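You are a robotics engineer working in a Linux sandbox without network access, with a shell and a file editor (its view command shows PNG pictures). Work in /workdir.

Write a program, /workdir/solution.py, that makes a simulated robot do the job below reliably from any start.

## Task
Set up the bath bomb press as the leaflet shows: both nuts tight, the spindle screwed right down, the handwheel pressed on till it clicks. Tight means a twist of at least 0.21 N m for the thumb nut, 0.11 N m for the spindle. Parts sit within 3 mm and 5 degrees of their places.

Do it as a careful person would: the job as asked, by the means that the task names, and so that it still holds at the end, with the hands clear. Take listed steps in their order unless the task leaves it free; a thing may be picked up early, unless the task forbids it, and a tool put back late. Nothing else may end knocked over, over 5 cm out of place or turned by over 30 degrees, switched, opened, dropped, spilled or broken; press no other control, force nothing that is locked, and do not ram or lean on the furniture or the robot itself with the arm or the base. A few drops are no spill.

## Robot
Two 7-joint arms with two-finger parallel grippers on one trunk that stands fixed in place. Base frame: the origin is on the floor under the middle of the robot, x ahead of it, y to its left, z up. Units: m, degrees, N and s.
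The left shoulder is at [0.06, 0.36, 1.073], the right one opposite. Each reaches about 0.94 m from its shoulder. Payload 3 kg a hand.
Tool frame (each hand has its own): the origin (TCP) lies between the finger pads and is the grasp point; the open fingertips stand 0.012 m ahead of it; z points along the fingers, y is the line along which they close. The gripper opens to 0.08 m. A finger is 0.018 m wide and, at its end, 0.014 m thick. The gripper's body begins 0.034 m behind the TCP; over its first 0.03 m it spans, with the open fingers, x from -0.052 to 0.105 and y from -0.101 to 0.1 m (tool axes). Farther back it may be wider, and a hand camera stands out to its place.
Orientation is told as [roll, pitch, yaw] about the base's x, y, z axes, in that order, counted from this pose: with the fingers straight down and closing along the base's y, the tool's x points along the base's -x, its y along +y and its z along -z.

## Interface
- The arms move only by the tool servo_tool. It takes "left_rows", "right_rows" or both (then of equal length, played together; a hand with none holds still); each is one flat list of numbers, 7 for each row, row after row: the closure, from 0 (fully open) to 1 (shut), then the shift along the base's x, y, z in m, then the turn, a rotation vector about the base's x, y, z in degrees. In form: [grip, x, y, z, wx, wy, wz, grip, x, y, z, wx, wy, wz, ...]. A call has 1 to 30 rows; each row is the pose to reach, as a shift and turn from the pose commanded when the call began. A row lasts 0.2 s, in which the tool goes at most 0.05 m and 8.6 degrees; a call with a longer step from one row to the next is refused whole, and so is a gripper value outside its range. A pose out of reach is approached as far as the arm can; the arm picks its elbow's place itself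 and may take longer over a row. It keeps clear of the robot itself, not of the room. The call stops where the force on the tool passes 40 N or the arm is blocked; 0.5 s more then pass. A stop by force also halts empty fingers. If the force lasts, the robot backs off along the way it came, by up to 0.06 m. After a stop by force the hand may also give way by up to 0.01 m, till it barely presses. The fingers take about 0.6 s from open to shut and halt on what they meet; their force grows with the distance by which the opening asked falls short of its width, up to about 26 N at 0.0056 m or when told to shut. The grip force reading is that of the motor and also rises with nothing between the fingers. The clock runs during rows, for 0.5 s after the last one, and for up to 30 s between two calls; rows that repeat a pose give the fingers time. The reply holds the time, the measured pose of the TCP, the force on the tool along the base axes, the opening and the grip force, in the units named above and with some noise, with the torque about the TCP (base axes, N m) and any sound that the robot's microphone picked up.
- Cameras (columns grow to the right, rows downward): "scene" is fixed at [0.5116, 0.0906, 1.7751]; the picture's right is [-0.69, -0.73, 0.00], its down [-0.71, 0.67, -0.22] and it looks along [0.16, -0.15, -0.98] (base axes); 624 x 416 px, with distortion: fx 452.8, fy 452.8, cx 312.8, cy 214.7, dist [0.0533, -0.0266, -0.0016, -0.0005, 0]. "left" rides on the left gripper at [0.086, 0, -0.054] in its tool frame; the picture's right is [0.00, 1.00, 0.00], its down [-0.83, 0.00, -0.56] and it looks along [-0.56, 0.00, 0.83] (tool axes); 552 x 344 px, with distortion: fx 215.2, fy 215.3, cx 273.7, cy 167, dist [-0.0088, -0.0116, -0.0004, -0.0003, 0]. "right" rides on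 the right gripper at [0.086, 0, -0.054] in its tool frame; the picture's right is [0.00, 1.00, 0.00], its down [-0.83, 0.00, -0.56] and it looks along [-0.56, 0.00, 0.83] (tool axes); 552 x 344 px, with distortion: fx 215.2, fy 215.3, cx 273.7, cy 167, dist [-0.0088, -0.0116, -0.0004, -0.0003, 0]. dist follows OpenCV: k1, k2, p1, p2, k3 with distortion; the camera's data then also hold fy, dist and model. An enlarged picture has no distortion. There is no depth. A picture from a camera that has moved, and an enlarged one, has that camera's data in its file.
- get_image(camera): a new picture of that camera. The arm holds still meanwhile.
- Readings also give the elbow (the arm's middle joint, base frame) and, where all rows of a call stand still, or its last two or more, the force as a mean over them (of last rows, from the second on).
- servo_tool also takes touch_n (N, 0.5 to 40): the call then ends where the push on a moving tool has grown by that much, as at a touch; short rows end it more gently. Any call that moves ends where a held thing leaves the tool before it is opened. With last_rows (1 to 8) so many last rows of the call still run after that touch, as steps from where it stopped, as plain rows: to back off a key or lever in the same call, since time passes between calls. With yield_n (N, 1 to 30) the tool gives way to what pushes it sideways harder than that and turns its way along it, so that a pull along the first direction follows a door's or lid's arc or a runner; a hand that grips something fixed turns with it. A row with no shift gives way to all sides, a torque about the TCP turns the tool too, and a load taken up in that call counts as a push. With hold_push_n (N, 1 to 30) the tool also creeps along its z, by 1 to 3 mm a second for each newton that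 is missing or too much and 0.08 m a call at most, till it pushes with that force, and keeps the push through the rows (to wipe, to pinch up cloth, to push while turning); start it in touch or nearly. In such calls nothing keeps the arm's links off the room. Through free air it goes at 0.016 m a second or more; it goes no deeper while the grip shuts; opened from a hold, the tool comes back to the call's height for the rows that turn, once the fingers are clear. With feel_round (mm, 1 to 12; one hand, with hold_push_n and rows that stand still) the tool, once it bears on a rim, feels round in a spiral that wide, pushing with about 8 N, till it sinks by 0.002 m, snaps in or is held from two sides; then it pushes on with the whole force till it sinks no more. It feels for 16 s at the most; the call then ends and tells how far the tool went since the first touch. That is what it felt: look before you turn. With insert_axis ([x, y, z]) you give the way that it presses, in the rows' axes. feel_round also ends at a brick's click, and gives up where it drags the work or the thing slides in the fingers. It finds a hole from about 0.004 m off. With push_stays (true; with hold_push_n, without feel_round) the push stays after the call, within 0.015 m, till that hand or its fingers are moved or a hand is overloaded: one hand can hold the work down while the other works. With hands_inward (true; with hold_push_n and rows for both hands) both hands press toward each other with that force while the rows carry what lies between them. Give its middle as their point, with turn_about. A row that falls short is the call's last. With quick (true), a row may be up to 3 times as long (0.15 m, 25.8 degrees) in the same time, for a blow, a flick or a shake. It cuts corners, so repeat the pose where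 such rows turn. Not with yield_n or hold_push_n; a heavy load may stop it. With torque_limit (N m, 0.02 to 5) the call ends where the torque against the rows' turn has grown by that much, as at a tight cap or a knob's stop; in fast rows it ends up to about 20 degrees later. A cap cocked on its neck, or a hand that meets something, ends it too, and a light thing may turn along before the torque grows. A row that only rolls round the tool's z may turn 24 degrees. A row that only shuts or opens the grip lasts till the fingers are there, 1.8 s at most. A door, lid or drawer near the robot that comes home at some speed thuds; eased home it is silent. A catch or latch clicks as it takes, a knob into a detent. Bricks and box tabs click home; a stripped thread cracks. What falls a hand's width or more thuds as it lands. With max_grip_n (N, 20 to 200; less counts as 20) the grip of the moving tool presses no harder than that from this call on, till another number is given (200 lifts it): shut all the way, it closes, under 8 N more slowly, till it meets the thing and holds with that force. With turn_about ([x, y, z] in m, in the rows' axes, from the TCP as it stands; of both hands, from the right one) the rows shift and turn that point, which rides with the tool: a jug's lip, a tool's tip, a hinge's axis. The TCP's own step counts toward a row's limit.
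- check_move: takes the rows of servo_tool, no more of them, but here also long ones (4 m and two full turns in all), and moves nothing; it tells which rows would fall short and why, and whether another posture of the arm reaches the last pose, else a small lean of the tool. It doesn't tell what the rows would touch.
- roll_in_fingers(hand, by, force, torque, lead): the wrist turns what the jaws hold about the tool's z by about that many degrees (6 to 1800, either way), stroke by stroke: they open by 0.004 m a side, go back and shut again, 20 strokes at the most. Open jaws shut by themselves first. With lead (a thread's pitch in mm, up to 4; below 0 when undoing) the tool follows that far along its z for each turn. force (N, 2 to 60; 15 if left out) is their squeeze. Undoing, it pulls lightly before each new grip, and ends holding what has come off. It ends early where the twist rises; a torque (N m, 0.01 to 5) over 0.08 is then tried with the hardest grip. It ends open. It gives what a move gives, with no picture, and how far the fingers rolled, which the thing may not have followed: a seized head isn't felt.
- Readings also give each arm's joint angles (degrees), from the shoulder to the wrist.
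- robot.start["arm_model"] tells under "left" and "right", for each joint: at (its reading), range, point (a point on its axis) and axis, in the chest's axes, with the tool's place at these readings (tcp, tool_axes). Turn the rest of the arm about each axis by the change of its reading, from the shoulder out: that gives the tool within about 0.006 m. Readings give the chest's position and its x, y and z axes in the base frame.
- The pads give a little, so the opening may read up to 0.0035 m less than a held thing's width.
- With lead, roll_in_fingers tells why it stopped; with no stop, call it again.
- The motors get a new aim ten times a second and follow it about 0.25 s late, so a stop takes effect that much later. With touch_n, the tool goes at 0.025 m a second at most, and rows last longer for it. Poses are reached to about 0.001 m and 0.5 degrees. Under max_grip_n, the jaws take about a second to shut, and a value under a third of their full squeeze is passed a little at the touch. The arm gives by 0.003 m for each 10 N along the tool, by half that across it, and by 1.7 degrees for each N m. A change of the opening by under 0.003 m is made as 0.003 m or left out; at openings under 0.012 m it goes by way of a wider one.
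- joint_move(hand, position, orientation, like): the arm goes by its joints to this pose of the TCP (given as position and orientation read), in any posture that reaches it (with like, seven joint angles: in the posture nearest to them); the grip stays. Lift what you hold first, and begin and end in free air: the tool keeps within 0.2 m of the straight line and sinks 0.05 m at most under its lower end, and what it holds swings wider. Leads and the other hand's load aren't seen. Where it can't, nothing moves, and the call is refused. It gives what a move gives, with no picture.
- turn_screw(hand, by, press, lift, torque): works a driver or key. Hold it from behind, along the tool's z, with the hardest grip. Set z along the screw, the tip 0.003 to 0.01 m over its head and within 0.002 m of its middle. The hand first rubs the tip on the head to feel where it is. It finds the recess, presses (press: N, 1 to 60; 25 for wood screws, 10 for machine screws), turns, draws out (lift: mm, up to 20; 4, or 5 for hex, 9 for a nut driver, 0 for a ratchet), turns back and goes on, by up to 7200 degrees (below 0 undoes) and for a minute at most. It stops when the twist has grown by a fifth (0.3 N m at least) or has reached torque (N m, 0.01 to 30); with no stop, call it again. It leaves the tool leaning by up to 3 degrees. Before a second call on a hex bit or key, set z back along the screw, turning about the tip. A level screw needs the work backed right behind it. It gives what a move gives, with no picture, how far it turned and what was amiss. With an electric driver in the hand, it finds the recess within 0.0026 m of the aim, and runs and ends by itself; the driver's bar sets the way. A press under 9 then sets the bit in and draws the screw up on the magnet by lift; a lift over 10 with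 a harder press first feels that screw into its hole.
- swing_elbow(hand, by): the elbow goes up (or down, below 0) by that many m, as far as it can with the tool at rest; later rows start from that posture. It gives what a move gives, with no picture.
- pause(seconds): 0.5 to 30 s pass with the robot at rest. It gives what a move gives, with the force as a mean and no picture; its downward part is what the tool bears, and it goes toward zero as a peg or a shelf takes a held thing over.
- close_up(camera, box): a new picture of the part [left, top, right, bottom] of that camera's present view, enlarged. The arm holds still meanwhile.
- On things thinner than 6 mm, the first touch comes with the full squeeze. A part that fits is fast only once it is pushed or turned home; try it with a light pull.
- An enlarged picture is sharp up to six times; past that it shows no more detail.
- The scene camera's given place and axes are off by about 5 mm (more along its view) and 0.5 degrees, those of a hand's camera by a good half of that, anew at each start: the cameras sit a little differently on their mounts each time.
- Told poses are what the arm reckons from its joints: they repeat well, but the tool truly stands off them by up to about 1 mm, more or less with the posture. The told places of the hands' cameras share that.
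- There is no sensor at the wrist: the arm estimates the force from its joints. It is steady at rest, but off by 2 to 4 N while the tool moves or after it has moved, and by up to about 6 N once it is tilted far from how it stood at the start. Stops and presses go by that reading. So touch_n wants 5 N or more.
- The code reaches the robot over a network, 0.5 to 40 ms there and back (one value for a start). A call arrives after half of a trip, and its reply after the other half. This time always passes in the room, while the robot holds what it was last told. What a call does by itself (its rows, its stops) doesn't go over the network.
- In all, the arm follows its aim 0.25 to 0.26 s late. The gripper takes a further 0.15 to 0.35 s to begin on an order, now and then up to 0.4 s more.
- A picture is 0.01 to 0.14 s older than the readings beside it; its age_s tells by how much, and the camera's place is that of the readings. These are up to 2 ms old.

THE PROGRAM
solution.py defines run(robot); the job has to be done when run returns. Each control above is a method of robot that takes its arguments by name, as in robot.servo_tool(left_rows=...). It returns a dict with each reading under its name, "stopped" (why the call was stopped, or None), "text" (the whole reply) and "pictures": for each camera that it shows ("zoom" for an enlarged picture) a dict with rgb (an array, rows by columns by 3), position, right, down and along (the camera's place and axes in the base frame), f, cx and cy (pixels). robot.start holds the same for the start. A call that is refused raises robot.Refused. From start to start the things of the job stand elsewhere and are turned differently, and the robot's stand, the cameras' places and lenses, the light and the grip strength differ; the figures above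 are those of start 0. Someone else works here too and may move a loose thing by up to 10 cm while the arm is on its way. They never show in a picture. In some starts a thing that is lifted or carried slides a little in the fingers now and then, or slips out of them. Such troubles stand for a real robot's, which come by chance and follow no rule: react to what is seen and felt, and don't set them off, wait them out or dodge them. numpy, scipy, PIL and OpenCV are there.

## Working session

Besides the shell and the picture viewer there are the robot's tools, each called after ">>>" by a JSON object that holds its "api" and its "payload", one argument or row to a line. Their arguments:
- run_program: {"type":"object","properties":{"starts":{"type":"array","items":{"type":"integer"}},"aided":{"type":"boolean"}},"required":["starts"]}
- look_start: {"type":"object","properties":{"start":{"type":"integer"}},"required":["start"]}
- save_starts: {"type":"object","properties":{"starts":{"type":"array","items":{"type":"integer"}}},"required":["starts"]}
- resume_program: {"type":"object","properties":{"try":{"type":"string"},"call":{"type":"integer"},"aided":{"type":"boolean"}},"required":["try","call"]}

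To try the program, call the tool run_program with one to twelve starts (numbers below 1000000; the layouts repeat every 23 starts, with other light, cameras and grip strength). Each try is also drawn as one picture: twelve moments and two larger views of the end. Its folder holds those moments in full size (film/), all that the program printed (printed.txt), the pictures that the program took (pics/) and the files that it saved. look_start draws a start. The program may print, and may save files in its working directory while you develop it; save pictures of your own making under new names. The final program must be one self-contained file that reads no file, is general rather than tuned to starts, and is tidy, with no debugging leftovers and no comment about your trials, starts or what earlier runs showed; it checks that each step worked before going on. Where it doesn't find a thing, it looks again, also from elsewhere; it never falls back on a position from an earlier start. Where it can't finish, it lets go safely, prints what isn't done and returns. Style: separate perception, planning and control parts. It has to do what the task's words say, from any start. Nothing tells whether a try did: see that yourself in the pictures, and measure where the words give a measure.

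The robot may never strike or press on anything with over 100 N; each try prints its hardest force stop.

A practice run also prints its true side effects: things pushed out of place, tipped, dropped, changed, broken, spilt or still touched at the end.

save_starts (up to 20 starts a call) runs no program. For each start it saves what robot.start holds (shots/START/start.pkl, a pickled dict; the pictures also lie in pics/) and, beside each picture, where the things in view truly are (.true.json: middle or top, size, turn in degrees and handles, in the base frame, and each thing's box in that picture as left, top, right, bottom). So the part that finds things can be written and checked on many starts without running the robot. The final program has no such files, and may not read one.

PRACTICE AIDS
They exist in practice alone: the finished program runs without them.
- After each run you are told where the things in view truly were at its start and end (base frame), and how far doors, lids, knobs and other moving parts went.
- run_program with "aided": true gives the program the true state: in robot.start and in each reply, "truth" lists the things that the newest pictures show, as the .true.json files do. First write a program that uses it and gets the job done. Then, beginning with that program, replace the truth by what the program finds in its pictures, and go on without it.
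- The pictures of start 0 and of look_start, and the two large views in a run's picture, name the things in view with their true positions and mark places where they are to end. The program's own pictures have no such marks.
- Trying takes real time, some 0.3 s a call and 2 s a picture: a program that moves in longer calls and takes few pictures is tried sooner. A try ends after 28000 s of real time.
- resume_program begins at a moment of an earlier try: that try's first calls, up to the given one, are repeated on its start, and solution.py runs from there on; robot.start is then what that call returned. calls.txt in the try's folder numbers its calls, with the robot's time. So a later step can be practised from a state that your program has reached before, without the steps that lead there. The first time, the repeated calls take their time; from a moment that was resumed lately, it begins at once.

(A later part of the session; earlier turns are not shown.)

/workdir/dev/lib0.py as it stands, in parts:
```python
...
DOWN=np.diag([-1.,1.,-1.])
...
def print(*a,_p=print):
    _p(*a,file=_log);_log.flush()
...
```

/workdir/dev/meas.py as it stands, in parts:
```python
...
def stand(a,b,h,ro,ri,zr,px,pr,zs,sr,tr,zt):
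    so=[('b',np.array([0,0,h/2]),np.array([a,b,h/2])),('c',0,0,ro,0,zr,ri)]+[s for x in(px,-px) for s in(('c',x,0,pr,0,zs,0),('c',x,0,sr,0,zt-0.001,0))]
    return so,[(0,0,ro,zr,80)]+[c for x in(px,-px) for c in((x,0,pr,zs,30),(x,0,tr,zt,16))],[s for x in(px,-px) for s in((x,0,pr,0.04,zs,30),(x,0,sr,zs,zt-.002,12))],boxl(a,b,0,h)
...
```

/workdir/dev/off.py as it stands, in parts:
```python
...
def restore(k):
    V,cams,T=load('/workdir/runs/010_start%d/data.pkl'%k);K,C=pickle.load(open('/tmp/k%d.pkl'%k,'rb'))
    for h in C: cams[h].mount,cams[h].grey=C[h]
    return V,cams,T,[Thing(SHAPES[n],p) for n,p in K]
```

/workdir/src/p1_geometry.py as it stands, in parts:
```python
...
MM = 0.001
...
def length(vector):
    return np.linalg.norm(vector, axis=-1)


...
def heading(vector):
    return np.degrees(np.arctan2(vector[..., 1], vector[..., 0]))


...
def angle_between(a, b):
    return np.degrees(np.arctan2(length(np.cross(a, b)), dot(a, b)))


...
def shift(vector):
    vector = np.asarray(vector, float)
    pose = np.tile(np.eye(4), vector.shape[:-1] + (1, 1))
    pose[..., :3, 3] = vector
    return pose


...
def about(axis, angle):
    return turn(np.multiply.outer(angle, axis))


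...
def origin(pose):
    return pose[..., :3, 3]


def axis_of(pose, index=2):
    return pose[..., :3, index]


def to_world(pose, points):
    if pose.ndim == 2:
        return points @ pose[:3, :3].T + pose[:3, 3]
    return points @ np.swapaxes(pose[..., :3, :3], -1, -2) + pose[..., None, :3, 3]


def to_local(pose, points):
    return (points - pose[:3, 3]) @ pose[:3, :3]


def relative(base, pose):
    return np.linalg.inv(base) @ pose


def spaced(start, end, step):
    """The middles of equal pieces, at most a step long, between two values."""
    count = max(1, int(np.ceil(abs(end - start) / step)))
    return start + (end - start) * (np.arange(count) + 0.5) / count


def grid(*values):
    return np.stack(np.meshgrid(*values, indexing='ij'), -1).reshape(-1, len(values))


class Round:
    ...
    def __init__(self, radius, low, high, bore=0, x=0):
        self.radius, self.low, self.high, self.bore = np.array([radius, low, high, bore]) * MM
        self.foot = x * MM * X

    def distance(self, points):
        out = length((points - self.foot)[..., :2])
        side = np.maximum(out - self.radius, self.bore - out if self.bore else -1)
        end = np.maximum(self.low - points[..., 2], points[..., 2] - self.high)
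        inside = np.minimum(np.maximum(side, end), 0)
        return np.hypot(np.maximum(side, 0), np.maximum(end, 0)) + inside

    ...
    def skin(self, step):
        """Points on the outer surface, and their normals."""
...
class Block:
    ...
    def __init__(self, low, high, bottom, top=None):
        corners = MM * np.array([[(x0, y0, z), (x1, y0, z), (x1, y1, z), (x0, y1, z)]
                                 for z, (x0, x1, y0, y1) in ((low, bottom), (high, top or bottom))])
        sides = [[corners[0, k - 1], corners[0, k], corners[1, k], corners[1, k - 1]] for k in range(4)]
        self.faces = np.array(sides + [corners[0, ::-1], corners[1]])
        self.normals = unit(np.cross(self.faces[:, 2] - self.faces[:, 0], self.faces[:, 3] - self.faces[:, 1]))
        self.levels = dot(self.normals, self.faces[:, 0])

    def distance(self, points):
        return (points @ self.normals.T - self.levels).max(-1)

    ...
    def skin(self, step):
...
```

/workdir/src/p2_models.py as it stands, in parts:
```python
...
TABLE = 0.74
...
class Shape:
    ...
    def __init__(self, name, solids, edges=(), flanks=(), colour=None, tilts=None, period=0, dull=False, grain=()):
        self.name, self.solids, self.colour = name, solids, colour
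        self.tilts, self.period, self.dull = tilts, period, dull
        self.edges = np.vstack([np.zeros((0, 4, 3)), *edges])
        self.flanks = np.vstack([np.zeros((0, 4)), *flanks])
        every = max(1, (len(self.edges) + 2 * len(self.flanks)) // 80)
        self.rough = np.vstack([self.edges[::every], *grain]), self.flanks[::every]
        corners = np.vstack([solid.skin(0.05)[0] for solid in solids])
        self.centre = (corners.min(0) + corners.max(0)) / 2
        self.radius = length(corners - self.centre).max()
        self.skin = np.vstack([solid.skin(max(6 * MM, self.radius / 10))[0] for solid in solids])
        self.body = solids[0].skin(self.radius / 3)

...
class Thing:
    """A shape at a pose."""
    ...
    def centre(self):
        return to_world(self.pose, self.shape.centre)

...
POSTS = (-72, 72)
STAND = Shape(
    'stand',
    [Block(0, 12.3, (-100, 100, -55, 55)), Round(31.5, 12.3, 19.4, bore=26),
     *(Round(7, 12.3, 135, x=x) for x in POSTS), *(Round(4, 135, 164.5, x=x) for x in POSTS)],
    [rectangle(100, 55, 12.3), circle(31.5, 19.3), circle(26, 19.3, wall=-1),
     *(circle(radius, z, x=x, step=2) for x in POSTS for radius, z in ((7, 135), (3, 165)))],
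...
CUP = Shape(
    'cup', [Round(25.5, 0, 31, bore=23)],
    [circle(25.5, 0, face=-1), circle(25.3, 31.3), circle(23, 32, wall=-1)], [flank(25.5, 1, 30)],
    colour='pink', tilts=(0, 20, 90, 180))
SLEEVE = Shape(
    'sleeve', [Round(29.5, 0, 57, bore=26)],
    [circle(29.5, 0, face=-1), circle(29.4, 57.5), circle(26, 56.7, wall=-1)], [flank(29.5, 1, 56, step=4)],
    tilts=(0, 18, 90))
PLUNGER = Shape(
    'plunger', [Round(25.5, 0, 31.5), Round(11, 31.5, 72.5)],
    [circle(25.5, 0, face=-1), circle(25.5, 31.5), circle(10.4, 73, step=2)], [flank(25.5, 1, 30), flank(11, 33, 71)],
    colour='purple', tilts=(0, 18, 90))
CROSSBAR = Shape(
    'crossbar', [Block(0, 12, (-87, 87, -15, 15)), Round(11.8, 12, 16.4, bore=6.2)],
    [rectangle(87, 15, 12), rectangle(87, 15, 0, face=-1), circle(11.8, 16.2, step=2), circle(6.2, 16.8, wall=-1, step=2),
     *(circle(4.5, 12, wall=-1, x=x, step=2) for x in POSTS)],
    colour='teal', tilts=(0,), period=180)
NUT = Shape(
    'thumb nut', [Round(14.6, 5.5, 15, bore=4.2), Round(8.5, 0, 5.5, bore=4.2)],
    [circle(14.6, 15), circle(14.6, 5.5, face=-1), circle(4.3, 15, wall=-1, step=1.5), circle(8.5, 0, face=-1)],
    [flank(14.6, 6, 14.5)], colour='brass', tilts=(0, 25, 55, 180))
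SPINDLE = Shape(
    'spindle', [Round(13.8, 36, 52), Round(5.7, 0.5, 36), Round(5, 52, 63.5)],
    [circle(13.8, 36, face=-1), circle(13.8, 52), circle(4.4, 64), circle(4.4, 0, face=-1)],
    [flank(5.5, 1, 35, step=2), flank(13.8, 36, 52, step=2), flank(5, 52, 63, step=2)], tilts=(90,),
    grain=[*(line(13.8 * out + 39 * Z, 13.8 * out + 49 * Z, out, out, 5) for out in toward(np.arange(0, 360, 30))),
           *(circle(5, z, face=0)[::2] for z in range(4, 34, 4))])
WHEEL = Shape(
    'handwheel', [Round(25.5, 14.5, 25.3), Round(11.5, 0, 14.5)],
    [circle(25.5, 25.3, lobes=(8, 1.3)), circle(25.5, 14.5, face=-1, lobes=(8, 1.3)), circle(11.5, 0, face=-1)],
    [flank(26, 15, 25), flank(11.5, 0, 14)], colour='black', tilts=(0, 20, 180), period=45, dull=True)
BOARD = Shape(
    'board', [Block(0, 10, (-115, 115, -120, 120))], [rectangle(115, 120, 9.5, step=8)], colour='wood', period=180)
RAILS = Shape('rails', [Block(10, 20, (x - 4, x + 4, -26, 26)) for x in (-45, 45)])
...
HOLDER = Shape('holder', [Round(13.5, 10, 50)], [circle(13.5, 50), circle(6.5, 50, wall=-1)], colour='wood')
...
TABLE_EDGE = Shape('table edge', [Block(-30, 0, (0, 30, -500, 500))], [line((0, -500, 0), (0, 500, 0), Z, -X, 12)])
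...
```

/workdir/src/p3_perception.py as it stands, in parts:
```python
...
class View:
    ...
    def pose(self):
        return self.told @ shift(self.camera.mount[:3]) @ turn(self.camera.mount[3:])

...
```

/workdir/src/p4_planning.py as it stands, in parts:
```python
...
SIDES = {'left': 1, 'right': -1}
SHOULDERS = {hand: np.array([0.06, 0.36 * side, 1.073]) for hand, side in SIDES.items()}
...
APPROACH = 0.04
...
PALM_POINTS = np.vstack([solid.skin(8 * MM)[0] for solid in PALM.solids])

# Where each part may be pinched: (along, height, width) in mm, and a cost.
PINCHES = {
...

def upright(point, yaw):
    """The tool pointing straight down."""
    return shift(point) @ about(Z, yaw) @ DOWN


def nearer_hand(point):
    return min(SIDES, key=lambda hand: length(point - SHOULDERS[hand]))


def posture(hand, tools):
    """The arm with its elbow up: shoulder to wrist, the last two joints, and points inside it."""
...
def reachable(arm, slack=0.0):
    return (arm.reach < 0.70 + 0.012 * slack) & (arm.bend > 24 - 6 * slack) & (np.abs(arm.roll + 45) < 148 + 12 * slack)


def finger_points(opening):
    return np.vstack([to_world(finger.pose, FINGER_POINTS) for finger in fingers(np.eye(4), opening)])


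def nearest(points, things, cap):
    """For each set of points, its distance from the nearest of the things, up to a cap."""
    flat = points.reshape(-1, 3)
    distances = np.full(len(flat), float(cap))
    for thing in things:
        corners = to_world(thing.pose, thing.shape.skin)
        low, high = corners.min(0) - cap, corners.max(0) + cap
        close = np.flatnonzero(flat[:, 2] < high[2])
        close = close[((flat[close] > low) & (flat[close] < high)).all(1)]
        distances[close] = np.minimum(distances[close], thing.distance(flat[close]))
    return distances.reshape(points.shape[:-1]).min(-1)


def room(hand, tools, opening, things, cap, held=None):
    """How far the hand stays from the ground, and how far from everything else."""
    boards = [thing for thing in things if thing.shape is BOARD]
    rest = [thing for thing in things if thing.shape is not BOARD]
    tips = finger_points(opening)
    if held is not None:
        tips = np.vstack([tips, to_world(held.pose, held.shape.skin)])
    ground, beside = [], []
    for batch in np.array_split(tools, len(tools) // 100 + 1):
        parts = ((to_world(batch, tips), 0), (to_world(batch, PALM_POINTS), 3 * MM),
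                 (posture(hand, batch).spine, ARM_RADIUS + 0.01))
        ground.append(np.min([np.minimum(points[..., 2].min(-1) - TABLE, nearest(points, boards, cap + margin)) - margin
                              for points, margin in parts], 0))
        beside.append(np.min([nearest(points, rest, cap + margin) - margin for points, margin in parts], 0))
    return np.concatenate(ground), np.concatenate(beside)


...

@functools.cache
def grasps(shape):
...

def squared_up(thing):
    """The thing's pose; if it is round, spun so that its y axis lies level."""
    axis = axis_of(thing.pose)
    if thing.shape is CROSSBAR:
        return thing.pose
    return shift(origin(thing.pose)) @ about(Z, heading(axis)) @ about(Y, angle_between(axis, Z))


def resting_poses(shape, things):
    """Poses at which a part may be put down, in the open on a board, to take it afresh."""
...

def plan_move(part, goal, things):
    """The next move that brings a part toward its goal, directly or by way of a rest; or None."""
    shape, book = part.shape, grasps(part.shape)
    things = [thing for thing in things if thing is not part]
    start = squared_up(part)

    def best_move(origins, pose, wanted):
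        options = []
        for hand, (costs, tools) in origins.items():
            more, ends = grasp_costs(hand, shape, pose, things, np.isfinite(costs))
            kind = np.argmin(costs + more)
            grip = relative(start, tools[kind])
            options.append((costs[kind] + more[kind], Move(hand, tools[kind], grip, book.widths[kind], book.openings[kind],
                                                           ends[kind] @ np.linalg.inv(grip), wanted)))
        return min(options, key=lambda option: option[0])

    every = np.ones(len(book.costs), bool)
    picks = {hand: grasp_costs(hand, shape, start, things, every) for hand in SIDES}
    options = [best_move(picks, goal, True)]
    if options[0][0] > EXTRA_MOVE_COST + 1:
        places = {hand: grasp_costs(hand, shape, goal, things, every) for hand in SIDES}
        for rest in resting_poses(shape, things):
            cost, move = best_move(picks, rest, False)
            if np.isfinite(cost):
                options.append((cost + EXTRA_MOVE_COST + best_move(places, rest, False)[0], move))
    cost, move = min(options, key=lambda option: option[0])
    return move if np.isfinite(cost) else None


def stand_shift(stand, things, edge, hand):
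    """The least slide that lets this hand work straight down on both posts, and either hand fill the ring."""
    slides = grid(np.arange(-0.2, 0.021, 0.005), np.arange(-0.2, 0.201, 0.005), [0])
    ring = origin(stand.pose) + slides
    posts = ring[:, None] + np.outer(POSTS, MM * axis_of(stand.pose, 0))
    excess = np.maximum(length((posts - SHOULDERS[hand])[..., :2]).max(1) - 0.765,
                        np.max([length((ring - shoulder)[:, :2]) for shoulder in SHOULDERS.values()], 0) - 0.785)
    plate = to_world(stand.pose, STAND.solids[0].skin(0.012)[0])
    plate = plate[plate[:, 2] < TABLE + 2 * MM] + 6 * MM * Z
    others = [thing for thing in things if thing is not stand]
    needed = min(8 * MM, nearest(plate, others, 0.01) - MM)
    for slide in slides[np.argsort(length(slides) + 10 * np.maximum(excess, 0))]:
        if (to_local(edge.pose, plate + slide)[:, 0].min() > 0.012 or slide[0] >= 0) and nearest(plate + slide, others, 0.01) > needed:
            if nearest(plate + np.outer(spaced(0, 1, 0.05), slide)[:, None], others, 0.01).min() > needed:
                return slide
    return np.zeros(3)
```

```bash
cd /workdir/dev; cat > t5.py <<'E'
from off import *
def best(hand,part,things,pinches):
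    out=[]
    start=squared_up(part)
    for (h,w,ob) in pinches:
        P=grid(np.arange(-142.5,143,7.5),np.arange(-25,26,5) if ob!=90 else (0,),(6,9),(4,))
        P=P[np.abs(np.abs(P[:,0])-90)<55]
        P=np.vstack([P,P+[0,180,0,0]])
        tools=start@shift([0,0,h*MM])@about(Z,P[:,1])@about(X,ob)@about(Y,P[:,0])@DOWN@shift(-np.outer(P[:,2],Z)*MM)
        arm=posture(hand,tools);m=reachable(arm,.8)&(angle_between(axis_of(tools),-Z)<60);g=4
        if not m.any(): continue
        gr,be=room(hand,tools[m],(w+2*g)*MM,things,.012)
        se=np.minimum(part.distance(to_world(tools[m],finger_points((w+2*g)*MM))).min(1)+.5*MM,part.distance(to_world(tools[m],PALM_POINTS)).min(1))
        sc=np.minimum(np.minimum(gr,be),np.where(se>.002,1,se));i=sc.argmax()
        out.append((sc[i]*1000,h,ob,P[m][i][:3],gr[i]*1000,be[i]*1000,arm.reach[m][i],angle_between(axis_of(tools[m][i]),-Z),(sc>.002).sum()))
    for o in sorted(out,key=lambda o:-o[0])[:5]: print('    %.1f h%d ob%d %s ground %.1f beside %.1f reach %.3f lean %.0f n%d'%o)
for k in map(int,sys.argv[1:]):
    V,cams,T,known=restore(k);part=[t for t in known if t.shape is SPINDLE][0]
    things=[t for t in known if t.shape not in(SPINDLE,CROSSBAR,NUT)]
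    print(k,part.centre,heading(axis_of(part.pose)).round(),[(t.shape.name,round(t.distance(to_world(part.pose,SPINDLE.skin)).min()*1000)) for t in things if t.shape in(HOLDER,RAILS,WHEEL,LEAFLET)])
    best('right',part,things,[(h,27.6*np.cos(np.radians(o))+16*abs(np.sin(np.radians(o))),o) for h in (44,) for o in (0,-15,15,-30,30)]+[(49,27.6,0)]+[(h,11+18*abs(np.tan(np.radians(o))),o) for h in(25,16,7,62) for o in (0,-20,20)]+[(32,64,90)])
E
(python t5.py 0 1 2 3  > /tmp/a.txt 2>&1 &  python t5.py 4 7 9 11 > /tmp/b.txt 2>&1; wait); echo; cat /tmp/a.txt /tmp/b.txt
```

```text
0 [ 0.8713 -0.2998  0.7616] -111.0 [('leaflet', 130), ('holder', 21), ('rails', 68), ('handwheel', 81)]
    6.7 h49 ob0 [-75.   0.   9.] ground 6.7 beside 12.0 reach 0.708 lean 14 n20
    6.6 h44 ob0 [-75.   0.   9.] ground 6.6 beside 7.5 reach 0.710 lean 14 n19
    5.2 h44 ob15 [ 82.5 185.    9. ] ground 5.2 beside 12.0 reach 0.709 lean 7 n12
    5.2 h44 ob-15 [-82.5   5.    9. ] ground 5.2 beside 12.0 reach 0.709 lean 7 n7
    3.6 h44 ob-30 [-82.5  10.    9. ] ground 3.6 beside 12.0 reach 0.700 lean 8 n3
1 [ 0.8711 -0.0917  0.7626] -165.0 [('leaflet', 24), ('handwheel', 96)]
    7.9 h7 ob0 [-52.5  10.    9. ] ground 7.9 beside 8.6 reach 0.709 lean 38 n1
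    7.4 h49 ob0 [ 75. 180.   9.] ground 7.4 beside 12.0 reach 0.710 lean 14 n10
    6.4 h44 ob0 [-67.5   0.    9. ] ground 6.4 beside 9.9 reach 0.695 lean 22 n9
    6.2 h44 ob-15 [-67.5   0.    9. ] ground 6.2 beside 12.0 reach 0.697 lean 22 n7
    6.2 h44 ob15 [ 67.5 180.    9. ] ground 6.2 beside 12.0 reach 0.697 lean 22 n12
2 [ 0.8765 -0.2609  0.7565] 13.0 [('leaflet', 50), ('holder', 20), ('rails', 69), ('handwheel', 104)]
    4.5 h49 ob0 [-112.5    5.     9. ] ground 5.4 beside 4.5 reach 0.701 lean 20 n10
    3.8 h44 ob0 [-112.5   10.     9. ] ground 4.1 beside 3.8 reach 0.699 lean 22 n2
    3.8 h44 ob15 [-112.5   10.     9. ] ground 4.8 beside 3.8 reach 0.698 lean 19 n2
    1.4 h16 ob20 [-105.    0.    9.] ground 1.6 beside 1.4 reach 0.688 lean 12 n0
    1.4 h16 ob-20 [105. 180.   9.] ground 1.6 beside 1.4 reach 0.688 lean 12 n0
3 [ 0.9424 -0.3797  0.754 ] -53.0 [('leaflet', 25), ('holder', 15), ('rails', 83), ('handwheel', 102)]
    -9.5 h7 ob0 [-112.5   20.     9. ] ground -4.9 beside -9.5 reach 0.710 lean 28 n0
    -10.1 h16 ob-20 [-112.5   20.     6. ] ground -8.3 beside -10.1 reach 0.708 lean 33 n0
    -10.7 h7 ob-20 [-105.   25.    9.] ground -8.0 beside -10.7 reach 0.704 lean 32 n0
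    -10.7 h7 ob20 [105. 205.   9.] ground -8.0 beside -10.7 reach 0.704 lean 32 n0
    -12.5 h16 ob20 [112.5 200.    6. ] ground -7.2 beside -12.5 reach 0.708 lean 33 n0
4 [ 0.8661 -0.2071  0.764 ] 80.0 [('leaflet', 60), ('holder', 6), ('rails', 69), ('handwheel', 68)]
    7.7 h32 ob90 [-105.    0.    9.] ground 8.1 beside 7.7 reach 0.694 lean 15 n6
    7.6 h44 ob30 [-105.    0.    9.] ground 8.3 beside 7.6 reach 0.706 lean 15 n11
    4.0 h49 ob0 [-97.5 -10.    9. ] ground 4.0 beside 4.2 reach 0.706 lean 12 n3
    3.6 h44 ob15 [-97.5 -10.    9. ] ground 3.6 beside 5.8 reach 0.699 lean 14 n1
    2.6 h44 ob0 [-97.5 -10.    9. ] ground 4.1 beside 2.6 reach 0.704 lean 12 n3
7 [ 0.8812 -0.1862  0.7566] -14.0 [('leaflet', 61), ('holder', -2), ('rails', 65), ('handwheel', 128)]
    1.8 h16 ob-20 [-105.    0.    9.] ground 1.8 beside 2.2 reach 0.705 lean 12 n0
    1.8 h16 ob20 [105. 180.   9.] ground 1.8 beside 2.2 reach 0.705 lean 12 n0
    1.4 h49 ob0 [-112.5   15.     9. ] ground 1.4 beside 1.5 reach 0.704 lean 24 n0
    0.3 h44 ob0 [-112.5   10.     9. ] ground 0.3 beside 2.4 reach 0.705 lean 22 n0
    -0.8 h44 ob-30 [-112.5    0.     9. ] ground 0.4 beside -0.8 reach 0.709 lean 20 n0
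9 [ 0.8115 -0.2272  0.7628] 64.0 [('leaflet', 147), ('holder', 1), ('rails', 9), ('handwheel', 61)]
    8.5 h32 ob90 [-90.   0.   9.] ground 8.5 beside 12.0 reach 0.679 lean 1 n20
    3.0 h7 ob20 [112.5 185.    9. ] ground 3.5 beside 3.0 reach 0.670 lean 26 n7
    3.0 h7 ob-20 [-97.5  10.    9. ] ground 3.1 beside 3.0 reach 0.691 lean 15 n1
    2.5 h7 ob0 [-105.   10.    9.] ground 2.7 beside 2.5 reach 0.670 lean 19 n3
    2.0 h16 ob0 [-90.  10.   9.] ground 5.0 beside 2.0 reach 0.701 lean 10 n1
11 [ 0.8849 -0.2452  0.7546] 40.0 [('leaflet', 66), ('holder', 30), ('rails', 73), ('handwheel', 79)]
    1.7 h7 ob0 [-105.    0.    9.] ground 1.7 beside 4.2 reach 0.701 lean 11 n0
    1.3 h44 ob30 [-120.   15.    9.] ground 1.3 beside 1.6 reach 0.707 lean 21 n0
    1.0 h16 ob0 [-105.    0.    9.] ground 1.0 beside 3.3 reach 0.709 lean 11 n0
    0.4 h16 ob20 [127.5 190.    9. ] ground 0.4 beside 6.0 reach 0.708 lean 38 n0
    0.4 h7 ob-20 [105. 185.   9.] ground 0.4 beside 1.2 reach 0.703 lean 10 n0
```

```bash
cd /workdir/src; python - <<'E'
p='p1_geometry.py';s=open(p).read()
s=s.replace('''        self.foot = x * MM * X
''','''        self.foot = x * MM * X
        self.corners = MM * grid((x - radius, x + radius), (-radius, radius), (low, high))
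''')
s=s.replace('''        self.faces = np.array(sides''','''        self.corners = corners.reshape(-1, 3)
        self.faces = np.array(sides''')
open(p,'w').write(s)
p='p2_models.py';s=open(p).read()
s=s.replace("corners = np.vstack([solid.skin(0.05)[0] for solid in solids])","corners = np.vstack([solid.skin(0.05)[0] for solid in solids])")
open(p,'w').write(s)

p='p4_planning.py';s=open(p).read()
a=s.index('# Where each part');b=s.index('def upright')
s=s[:a]+'''# Where a thing may be pinched: place along x and z and width (mm), skew (degrees), and a cost.
PINCHES = {
    CUP: [(0, 22, 51, 0, 0)],
    SLEEVE: [(0, 46, 59, 0, 0)],
    PLUNGER: [(0, 60, 22, 0, 0), (0, 20, 51, 0, 0.5)],
    CROSSBAR: [(0, 11, 30, 0, 0), (-25, 11, 30, 0, 1), (25, 11, 30, 0, 1)],
    NUT: [(0, 13.5, 29.2, 0, 0)],
    SPINDLE: [(0, 44, 27.6, 0, 0), (0, 25, 11, 0, 0.3), (0, 16, 11, 0, 0.6), (0, 7, 11, 0, 1.2), (0, 32, 64, 90, 1),
              *((0, height, width, side * skew, cost) for side in (-1, 1)
                for height, width, skew, cost in ((44, 31.5, 22, 1), (18, 17.5, 20, 1.2), (7, 20, 28, 2)))],
    WHEEL: [(0, 21, 53.6, 0, 0)],
    HOLDER: [(0, 42, 27, 0, 0)],
}
FINGER_GAP = 4.5 * MM
EXTRA_MOVE_COST = 2.5

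Posture = namedtuple('Posture', 'reach bend roll spine')
Grasps = namedtuple('Grasps', 'grips widths costs')
Move = namedtuple('Move', 'cost hand pick width target final')


'''+s[b:]
a=s.index('def nearest(');b=s.index('def room(')
s=s[:a]+'''def nearest(points, things, cap):
    """For each set of points, its distance from the nearest of the things, up to a cap."""
    flat = points.reshape(-1, 3)
    columns = np.ascontiguousarray(flat.T)
    least, most = columns.min(1), columns.max(1)
    distances = np.full(len(flat), float(cap))
    for thing in things:
        for solid in thing.shape.solids:
            corners = to_world(thing.pose, solid.corners)
            low, high = corners.min(0) - cap, corners.max(0) + cap
            if (low < most).all() and (high > least).all():
                close = np.flatnonzero(((columns > low[:, None]) & (columns < high[:, None])).all(0))
                distances[close] = np.minimum(distances[close], solid.distance(to_local(thing.pose, flat[close])))
    return distances.reshape(points.shape[:-1]).min(-1)


'''+s[b:]
s=s.replace("for batch in np.array_split(tools, len(tools) // 100 + 1):","for batch in np.array_split(tools, len(tools) // 40 + 1):")
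a=s.index('@functools.cache');b=s.index('def squared_up')
s=s[:a]+'''def spins(shape):
    """The turns about its axis after which a shape is held and fitted just the same."""
    return about(Z, np.arange(0, 360, {CROSSBAR: 180, SPINDLE: 5}.get(shape, 7.5)))


@functools.cache
def grasps(shape):
    """The kinds of grasp on a shape, as tool poses in its frame."""
    kinds = []
    for along, height, width, skew, cost in PINCHES[shape]:
        shut, apart = finger_points((width + 2) * MM), finger_points(width * MM + 2 * FINGER_GAP)
        way_in = np.vstack([apart - back * Z for back in np.arange(0, APPROACH, 0.012)] + [PALM_POINTS + 3 * MM * Z])
        for pitch, back in grid(np.arange(-172.5, 181, 7.5), (0, 3, 6, 9)):
            if skew and abs(abs(pitch) - 90) > 45:
                continue
            grip = shift(MM * np.array([along, 0, height])) @ about(X, skew) @ about(Y, pitch) @ DOWN @ shift(-back * MM * Z)
            if shape.distance(to_world(grip, shut)).min() > -0.5 * MM and shape.distance(to_world(grip, way_in)).min() > 2 * MM:
                kinds.append((grip, width * MM, cost + (back / 11) ** 3))
    return Grasps(*map(np.array, zip(*kinds)))


class Site:
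    """The cost of each grasp and spin for one hand on a thing at one pose.

    Costs start out hopeful, and the costly test for room is made only on request.
    """

    def __init__(self, hand, shape, pose, things, kinds):
        self.hand, self.things, self.widths = hand, things, kinds.widths
        self.tools = (pose @ spins(shape)) @ kinds.grips[:, None]
        lean, cant = angle_between(axis_of(self.tools), -Z), np.abs(angle_between(axis_of(self.tools, 1), Z) - 90)
        self.costs = (lean / 45) ** 2 + (cant / 25) ** 2 + kinds.costs[:, None] / 2
        sane = (lean < 62) & (cant < 30)
        arm = posture(hand, self.tools[sane])
        strain = 0.3 * np.maximum(0, (arm.reach - 0.66) / 0.04) ** 2 + 0.15 * ((arm.roll + 20) / 120) ** 2
        self.costs[sane] += np.where(reachable(arm), strain, np.where(reachable(arm, slack=0.75), strain + 1.5, np.inf))
        self.costs[~sane] = np.inf
        self.tested = ~np.isfinite(self.costs)

    def test(self, kinds):
        """Tests the best spins of these kinds; tells whether the first kind's was settled before."""
        best = self.costs[kinds].argmin(1)
        settled = self.tested[kinds[0], best[0]]
        fresh = ~self.tested[kinds, best]
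        for width in np.unique(self.widths[kinds[fresh]]):
            chosen = tuple(np.array([kinds, best])[:, fresh & (self.widths[kinds] == width)])
            self.tested[chosen] = True
            for back in (0, APPROACH / 2, APPROACH):
                tools = self.tools[chosen] @ shift(-back * Z)
                ground, beside = room(self.hand, tools, width + 2 * FINGER_GAP, self.things, 0.012)
                tightness = 2 * (1 - beside / 0.012) ** 2 + 0.5 * np.maximum(0, 1 - ground / 0.004)
                self.costs[chosen] += np.where((ground > 1.5 * MM) & (beside > 1.5 * MM), 0 if back else tightness, np.inf)
                chosen = tuple(np.array(chosen)[:, np.isfinite(self.costs[chosen])])
                if not len(chosen[0]):
                    break
        return settled

    def tool(self, kind):
        return self.tools[kind, self.costs[kind].argmin()]


def cheapest(sites, limit=12):
    """The cost and kind of the best grasp that works at all of these sites."""
    while True:
        totals = sum(site.costs.min(1) for site in sites)
        kinds = np.argsort(totals)[:24]
        kinds = kinds[totals[kinds] < limit]
        if not len(kinds):
            return np.inf, None
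        if all([site.test(kinds) for site in sites]):
            return totals[kinds[0]], kinds[0]


'''+s[b:]
a=s.index('def plan_move');b=s.index('def stand_shift')
s=s[:a]+'''def plan_move(part, goal, things):
    """The next move that brings a part toward its goal, directly or by way of a rest; or None."""
    kinds = grasps(part.shape)
    others = [thing for thing in things if thing is not part]

    def sites(pose):
        return {hand: Site(hand, part.shape, pose, others, kinds) for hand in SIDES}

    def link(first, second, limit):
        return min((cheapest([first[hand], second[hand]], limit) + (hand,) for hand in SIDES), key=lambda option: option[0])

    picks, places = sites(squared_up(part)), sites(goal)
    best, move = 14, None
    for target in (goal, *resting_poses(part.shape, others)):
        if target is goal:
            onward, ends = 0, places
        elif best > EXTRA_MOVE_COST + 1:
            ends = sites(target)
            onward = EXTRA_MOVE_COST + link(ends, places, best - EXTRA_MOVE_COST)[0]
        else:
            break
        cost, kind, hand = link(picks, ends, best - onward)
        if kind is not None:
            best = cost + onward
            move = Move(cost, hand, picks[hand].tool(kind), kinds.widths[kind], target, target is goal)
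    return move


def plan_placing(hand, held, width, target, things):
    """The tool pose that brings a held part to its target, as it now sits in the fingers; or None."""
    site = Site(hand, held.shape, target, things, Grasps(np.linalg.inv(held.pose)[None], np.array([width]), np.zeros(1)))
    return None if cheapest([site])[1] is None else site.tool(0)


def can_slide(thing, slide, things, edge):
    """Whether a board or the stand slides this far without touching anything or leaving the table."""
    plate = to_world(thing.pose, thing.shape.solids[0].skin(0.012)[0])
    plate = plate[plate[:, 2] < TABLE + 2 * MM] + 6 * MM * Z
    needed = min(8 * MM, nearest(plate, things, 0.01) - MM)
    return (to_local(edge.pose, plate + slide)[:, 0].min() > min(0.012, to_local(edge.pose, plate)[:, 0].min())
            and nearest(plate + slide, things, 0.01) > needed
            and nearest(plate + np.outer(spaced(0, 1, 0.05), slide)[:, None], things, 0.01).min() > needed)


def stand_slide(stand, things, edge, hand):
    """The least slide that lets this hand work straight down on both posts, and either hand fill the ring."""
    slides = grid(np.arange(-0.2, 0.021, 0.005), np.arange(-0.2, 0.201, 0.005), [0])
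    ring = origin(stand.pose) + slides
    posts = ring[:, None] + np.outer(POSTS, MM * axis_of(stand.pose, 0))
    excess = np.maximum(length((posts - SHOULDERS[hand])[..., :2]).max(1) - 0.765,
                        np.max([length((ring - shoulder)[:, :2]) for shoulder in SHOULDERS.values()], 0) - 0.78)
    others = [thing for thing in things if thing is not stand]
    slides = slides[np.argsort(length(slides) + 10 * np.maximum(excess, 0))]
    return next((slide for slide in slides if can_slide(stand, slide, others, edge)), np.zeros(3))


def board_slide(board, things, edge):
    """The longest slide toward the robot that the board has room for."""
    others = [thing for thing in things if thing.shape in (BOARD, STAND) and thing is not board]
    slides = grid(np.arange(-0.075, 0, 0.005), (0, -0.01, 0.01, -0.02, 0.02, -0.03, 0.03), [0])
    return next((slide for slide in slides if can_slide(board, slide, others, edge)), np.zeros(3))


def plan_handle(holder, slide, things):
    """The hand, and its pose, that takes the board by the holder to slide it; or None."""
    hand = nearer_hand(origin(holder.pose))
    site = Site(hand, HOLDER, holder.pose, [thing for thing in things if thing is not holder], grasps(HOLDER))
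    site.costs[~reachable(posture(hand, shift(slide) @ site.tools), slack=0.75)] = np.inf
    kind = cheapest([site])[1]
    return None if kind is None else (hand, site.tool(kind))

'''
open(p,'w').write(s)
E
cd ../dev; cat > t4.py <<'E'
from off import *
SEATS=[(CUP,0,14),(SLEEVE,0,20),(PLUNGER,0,46),(CROSSBAR,0,135),(NUT,-72,154),(NUT,72,154),(SPINDLE,0,130),(WHEEL,0,173)]
for k in map(int,sys.argv[1:]):
    V,cams,T,known=restore(k);stand=known[0]
    edge=Thing(TABLE_EDGE,shift([0.6 if k in(3,10) else 0.55,0,TABLE]))
    t0=time.time();sl=stand_slide(stand,known,edge,'right');print(k,'stand',origin(stand.pose)[:2],'slide',sl[:2],'%.1fs'%(time.time()-t0),end=' ')
    stand.pose=shift(sl)@stand.pose
    print('posts',length((to_world(stand.pose,np.outer(POSTS,X)*MM)-SHOULDERS['right'])[:,:2]),'left',length((origin(stand.pose)-SHOULDERS['left'])[:2]).round(3))
    loose=[t for t in known if t.shape in PINCHES]
    print('    ',end='')
    for sh,x,z in SEATS:
        part=[t for t in loose if t.shape is sh][0];loose.remove(part);goal=stand.pose@shift([x*MM,0,z*MM]);slid=False
        for _ in range(4):
            t0=time.time();m=plan_move(part,goal,known)
            if sh is SPINDLE and not slid and (m is None or m.cost>3):
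                slid=True;hs=[t for t in known if t.shape is HOLDER]
                if hs:
                    b=min([t for t in known if t.shape is BOARD],key=lambda b:length(b.centre-hs[0].centre));sl=board_slide(b,known,edge)
                    print('[%s %.0fs SLIDE'%(m and round(m.cost,1),time.time()-t0),sl[:2],plan_handle(hs[0],sl,known) is not None,end='] ')
                    for t in known:
                        if t is b or t.shape in(HOLDER,RAILS,WHEEL) or (t is part and t.centre[2]>0.76): t.pose=shift(sl)@t.pose
                    continue
            if m is None: print('!!!NONE',sh.name,end='; ');part.pose=goal;break
            oth=[t for t in known if t is not part];held=Thing(sh,relative(m.pick,squared_up(part)));end=plan_placing(m.hand,held,m.width,m.target,oth)
            print('%s %s %.1f %d/%d r%.0f/%.0f%s %.0fs'%(sh.name[-5:],m.hand[0],m.cost,angle_between(axis_of(m.pick),-Z),angle_between(axis_of(end),-Z),*(room(m.hand,np.array([m.pick,end]),m.width+2*FINGER_GAP,oth,.012)[1]*1000),'' if m.final else ' REST w%d'%(m.width*1000),time.time()-t0),end='; ',flush=True)
            part.pose=m.target
            if m.final: break
    print()
E
(python t4.py 0 1 2 3 4 5 > /tmp/a.txt 2>&1 &  python t4.py 6 7 8 9 10 11 > /tmp/b.txt 2>&1; wait); echo; cat /tmp/a.txt /tmp/b.txt
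```

```text
0 stand [ 0.7112 -0.0657] slide [-0.015 -0.01 ] 0.0s posts [0.7644 0.6303] left 0.771
    cup r 0.2 1/0 r12/10 1s; leeve l 0.1 1/0 r12/12 0s; unger l 0.1 8/7 r12/12 1s; ssbar r 0.7 0/0 r5/12 1s; b nut r 0.2 5/7 r12/12 1s; b nut r 0.3 2/7 r12/12 0s; [3.2 2s SLIDE [-0.075  0.   ] True] indle r 2.9 44/45 r8/12 0s; wheel r 0.0 2/0 r12/12 0s; 
1 stand [0.7403 0.1525] slide [-0.075 -0.145] 0.3s posts [0.6491 0.7695] left 0.7
    cup l 0.8 7/7 r12/5 1s; leeve l 0.2 15/0 r12/12 0s; unger l 0.2 8/7 r12/12 0s; ssbar r 0.1 0/0 r12/12 0s; !!!NONE thumb nut; b nut l 0.2 2/0 r12/12 1s; indle r 2.6 22/22 r3/12 REST w27 6s; indle r 2.5 44/44 r12/12 0s; wheel r 0.1 10/7 r12/12 0s; 
2 stand [0.6921 0.0076] slide [-0.025 -0.02 ] 0.0s posts [0.7639 0.637 ] left 0.712
    cup r 0.4 12/0 r12/10 1s; leeve l 0.2 13/0 r12/12 0s; unger l 0.0 0/0 r12/12 0s; ssbar r 1.4 2/0 r7/12 0s; b nut r 0.2 4/7 r12/12 0s; b nut r 0.2 1/0 r12/12 0s; indle r 3.0 21/23 r4/8 REST w27 7s; indle r 2.5 52/37 r12/12 0s; wheel r 0.0 1/0 r12/12 0s; 
3 stand [ 0.7945 -0.0829] slide [-0.08  0.02] 0.0s posts [0.7593 0.6835] left 0.779
    cup r 0.2 1/0 r12/10 1s; leeve l 0.2 0/0 r12/12 0s; unger l 2.0 22/22 r12/3 0s; ssbar r 0.1 0/0 r12/12 0s; b nut r 0.2 4/0 r12/12 0s; b nut r 0.2 2/7 r12/12 0s; [None 5s SLIDE [-0.05  0.  ] True] !!!NONE spindle; wheel r 0.0 2/0 r12/12 0s; 
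4 stand [ 0.7842 -0.0209] slide [-0.1   -0.015] 0.0s posts [0.7649 0.6441] left 0.739
    cup l 0.2 0/0 r12/10 0s; leeve l 0.0 1/0 r12/12 0s; unger l 0.1 8/7 r12/12 0s; ssbar r 0.0 0/0 r12/12 0s; b nut l 1.2 35/22 r12/11 0s; b nut r 0.3 10/7 r12/12 0s; indle r 2.6 14/7 r7/12 REST w31 7s; [3.4 0s SLIDE [-0.075 -0.01 ] True] indle r 3.4 37/52 r5/12 0s; wheel r 0.0 1/0 r12/12 0s; 
5 stand [0.751  0.0462] slide [-0.09  -0.035] 0.0s posts [0.7634 0.6524] left 0.695
    cup r 1.2 22/7 r12/5 1s; leeve l 0.1 10/0 r12/12 0s; !!!NONE plunger; ssbar r 1.4 0/0 r7/12 0s; b nut r 0.3 4/0 r12/12 0s; b nut r 0.2 2/0 r12/12 1s; indle r 0.2 0/0 r12/12 REST w27 2s; indle r 2.5 44/44 r11/12 0s; wheel r 0.2 9/7 r12/12 0s; 
6 stand [ 0.7551 -0.0079] slide [-0.07  -0.025] 0.0s posts [0.7645 0.649 ] left 0.738
    cup r 0.5 13/0 r12/10 1s; leeve l 0.0 0/0 r12/12 0s; unger l 0.1 8/7 r12/12 0s; ssbar r 0.0 0/0 r12/12 1s; b nut r 0.3 3/0 r12/12 1s; b nut r 0.5 4/0 r12/12 1s; indle r 1.3 10/7 r10/12 REST w11 7s; indle r 2.7 44/45 r9/12 0s; wheel r 0.2 8/7 r12/12 0s; 
7 stand [0.6931 0.0512] slide [-0.025 -0.055] 0.0s posts [0.6465 0.7655] left 0.709
    cup l 0.8 7/7 r12/5 1s; leeve l 0.0 1/0 r12/12 0s; unger l 0.1 0/0 r12/12 0s; ssbar r 0.1 0/0 r12/12 0s; b nut r 0.1 2/0 r12/11 0s; b nut r 0.6 3/22 r12/11 0s; [5.6 8s SLIDE [-0.065  0.   ] True] indle r 1.6 15/15 r11/12 REST w11 6s; indle r 2.4 44/44 r12/12 0s; wheel r 0.0 1/0 r12/12 0s; 
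8 stand [0.7482 0.0872] slide [-0.08  -0.085] 0.1s posts [0.65   0.7681] left 0.706
    cup l 0.2 1/0 r12/10 1s; leeve l 0.2 0/0 r12/12 0s; unger l 2.1 31/45 r12/7 0s; ssbar r 0.1 0/0 r12/12 0s; b nut r 0.2 1/0 r12/12 1s; b nut r 0.3 5/7 r12/12 0s; indle r 1.2 10/0 r12/12 REST w11 5s; indle r 2.5 52/37 r12/12 0s; wheel r 0.2 10/7 r12/12 0s; 
9 stand [ 0.7187 -0.0008] slide [0. 0.] 0.0s posts [0.7563 0.7511] left 0.751
    cup l 0.2 0/0 r12/10 1s; leeve l 0.0 0/0 r12/12 0s; unger l 2.4 36/52 r12/10 0s; ssbar r 0.2 1/0 r9/12 0s; b nut r 0.2 2/0 r12/11 1s; b nut r 0.2 5/0 r12/12 0s; indle r 1.2 5/0 r12/11 REST w64 8s; indle r 2.4 44/45 r12/12 1s; wheel r 0.1 9/7 r12/12 0s; 
10 stand [ 0.7889 -0.1035] slide [-0.075  0.04 ] 0.0s posts [0.7486 0.6935] left 0.779
    cup l 0.5 0/0 r12/10 1s; leeve l 0.4 12/0 r12/12 0s; unger l 1.8 23/22 r12/3 0s; ssbar r 1.5 0/0 r7/12 0s; b nut r 0.2 4/0 r12/12 0s; b nut r 0.2 4/0 r12/12 0s; indle r 1.3 7/7 r4/12 REST w27 5s; indle r 2.8 44/45 r12/12 0s; wheel r 1.3 32/29 r12/12 0s; 
11 stand [ 0.7466 -0.0085] slide [-0.02  -0.015] 0.0s posts [0.7364 0.7637] left 0.769
    cup l 0.4 0/0 r12/10 0s; leeve l 0.4 8/7 r12/8 0s; unger l 2.5 29/44 r12/7 0s; ssbar r 0.1 0/0 r12/12 0s; b nut r 0.4 5/14 r12/12 0s; b nut r 0.4 6/7 r12/12 0s; [5.1 6s SLIDE [-0.075  0.   ] True] indle r 1.5 14/15 r11/12 REST w11 3s; indle r 2.5 37/52 r12/11 1s; wheel r 0.0 2/0 r12/12 0s; 
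```

```bash
cd /workdir/dev; cat > t6.py <<'E'
from off import *
for k,sh in ((1,NUT),(5,PLUNGER)):
    V,cams,T,known=restore(k)
    for part in [t for t in known if t.shape is sh]:
        print(k,part.centre,'tilt',angle_between(axis_of(part.pose),Z),'head',heading(axis_of(part.pose)),[(t.shape.name,round(t.distance(to_world(part.pose,sh.skin)).min()*1000)) for t in known if t is not part and t.distance(part.centre[None])[0]<.07])
E
python t6.py; python - <<'E'
from PIL import Image
a=Image.open('/tmp/s1.png').crop((0,694,1656,1041));b=Image.open('/tmp/s5.png').crop((0,347,1656,694))
c=Image.new('RGB',(1656,694));c.paste(a,(0,0));c.paste(b,(0,347));c.save('/tmp/m.png')
E
```

```text
1 [ 0.6102 -0.2009  0.7458] tilt 3.4404485962395692 head 45.84844007948087 [('board', 7), ('thumb nut', 18)]
1 [ 0.6052 -0.1536  0.7462] tilt 2.76998777632469 head 119.0987902299585 [('board', 13), ('thumb nut', 18)]
5 [0.8013 0.1311 0.7654] tilt 89.47657474697321 head -107.81354631839837 [('stand', 1)]
```

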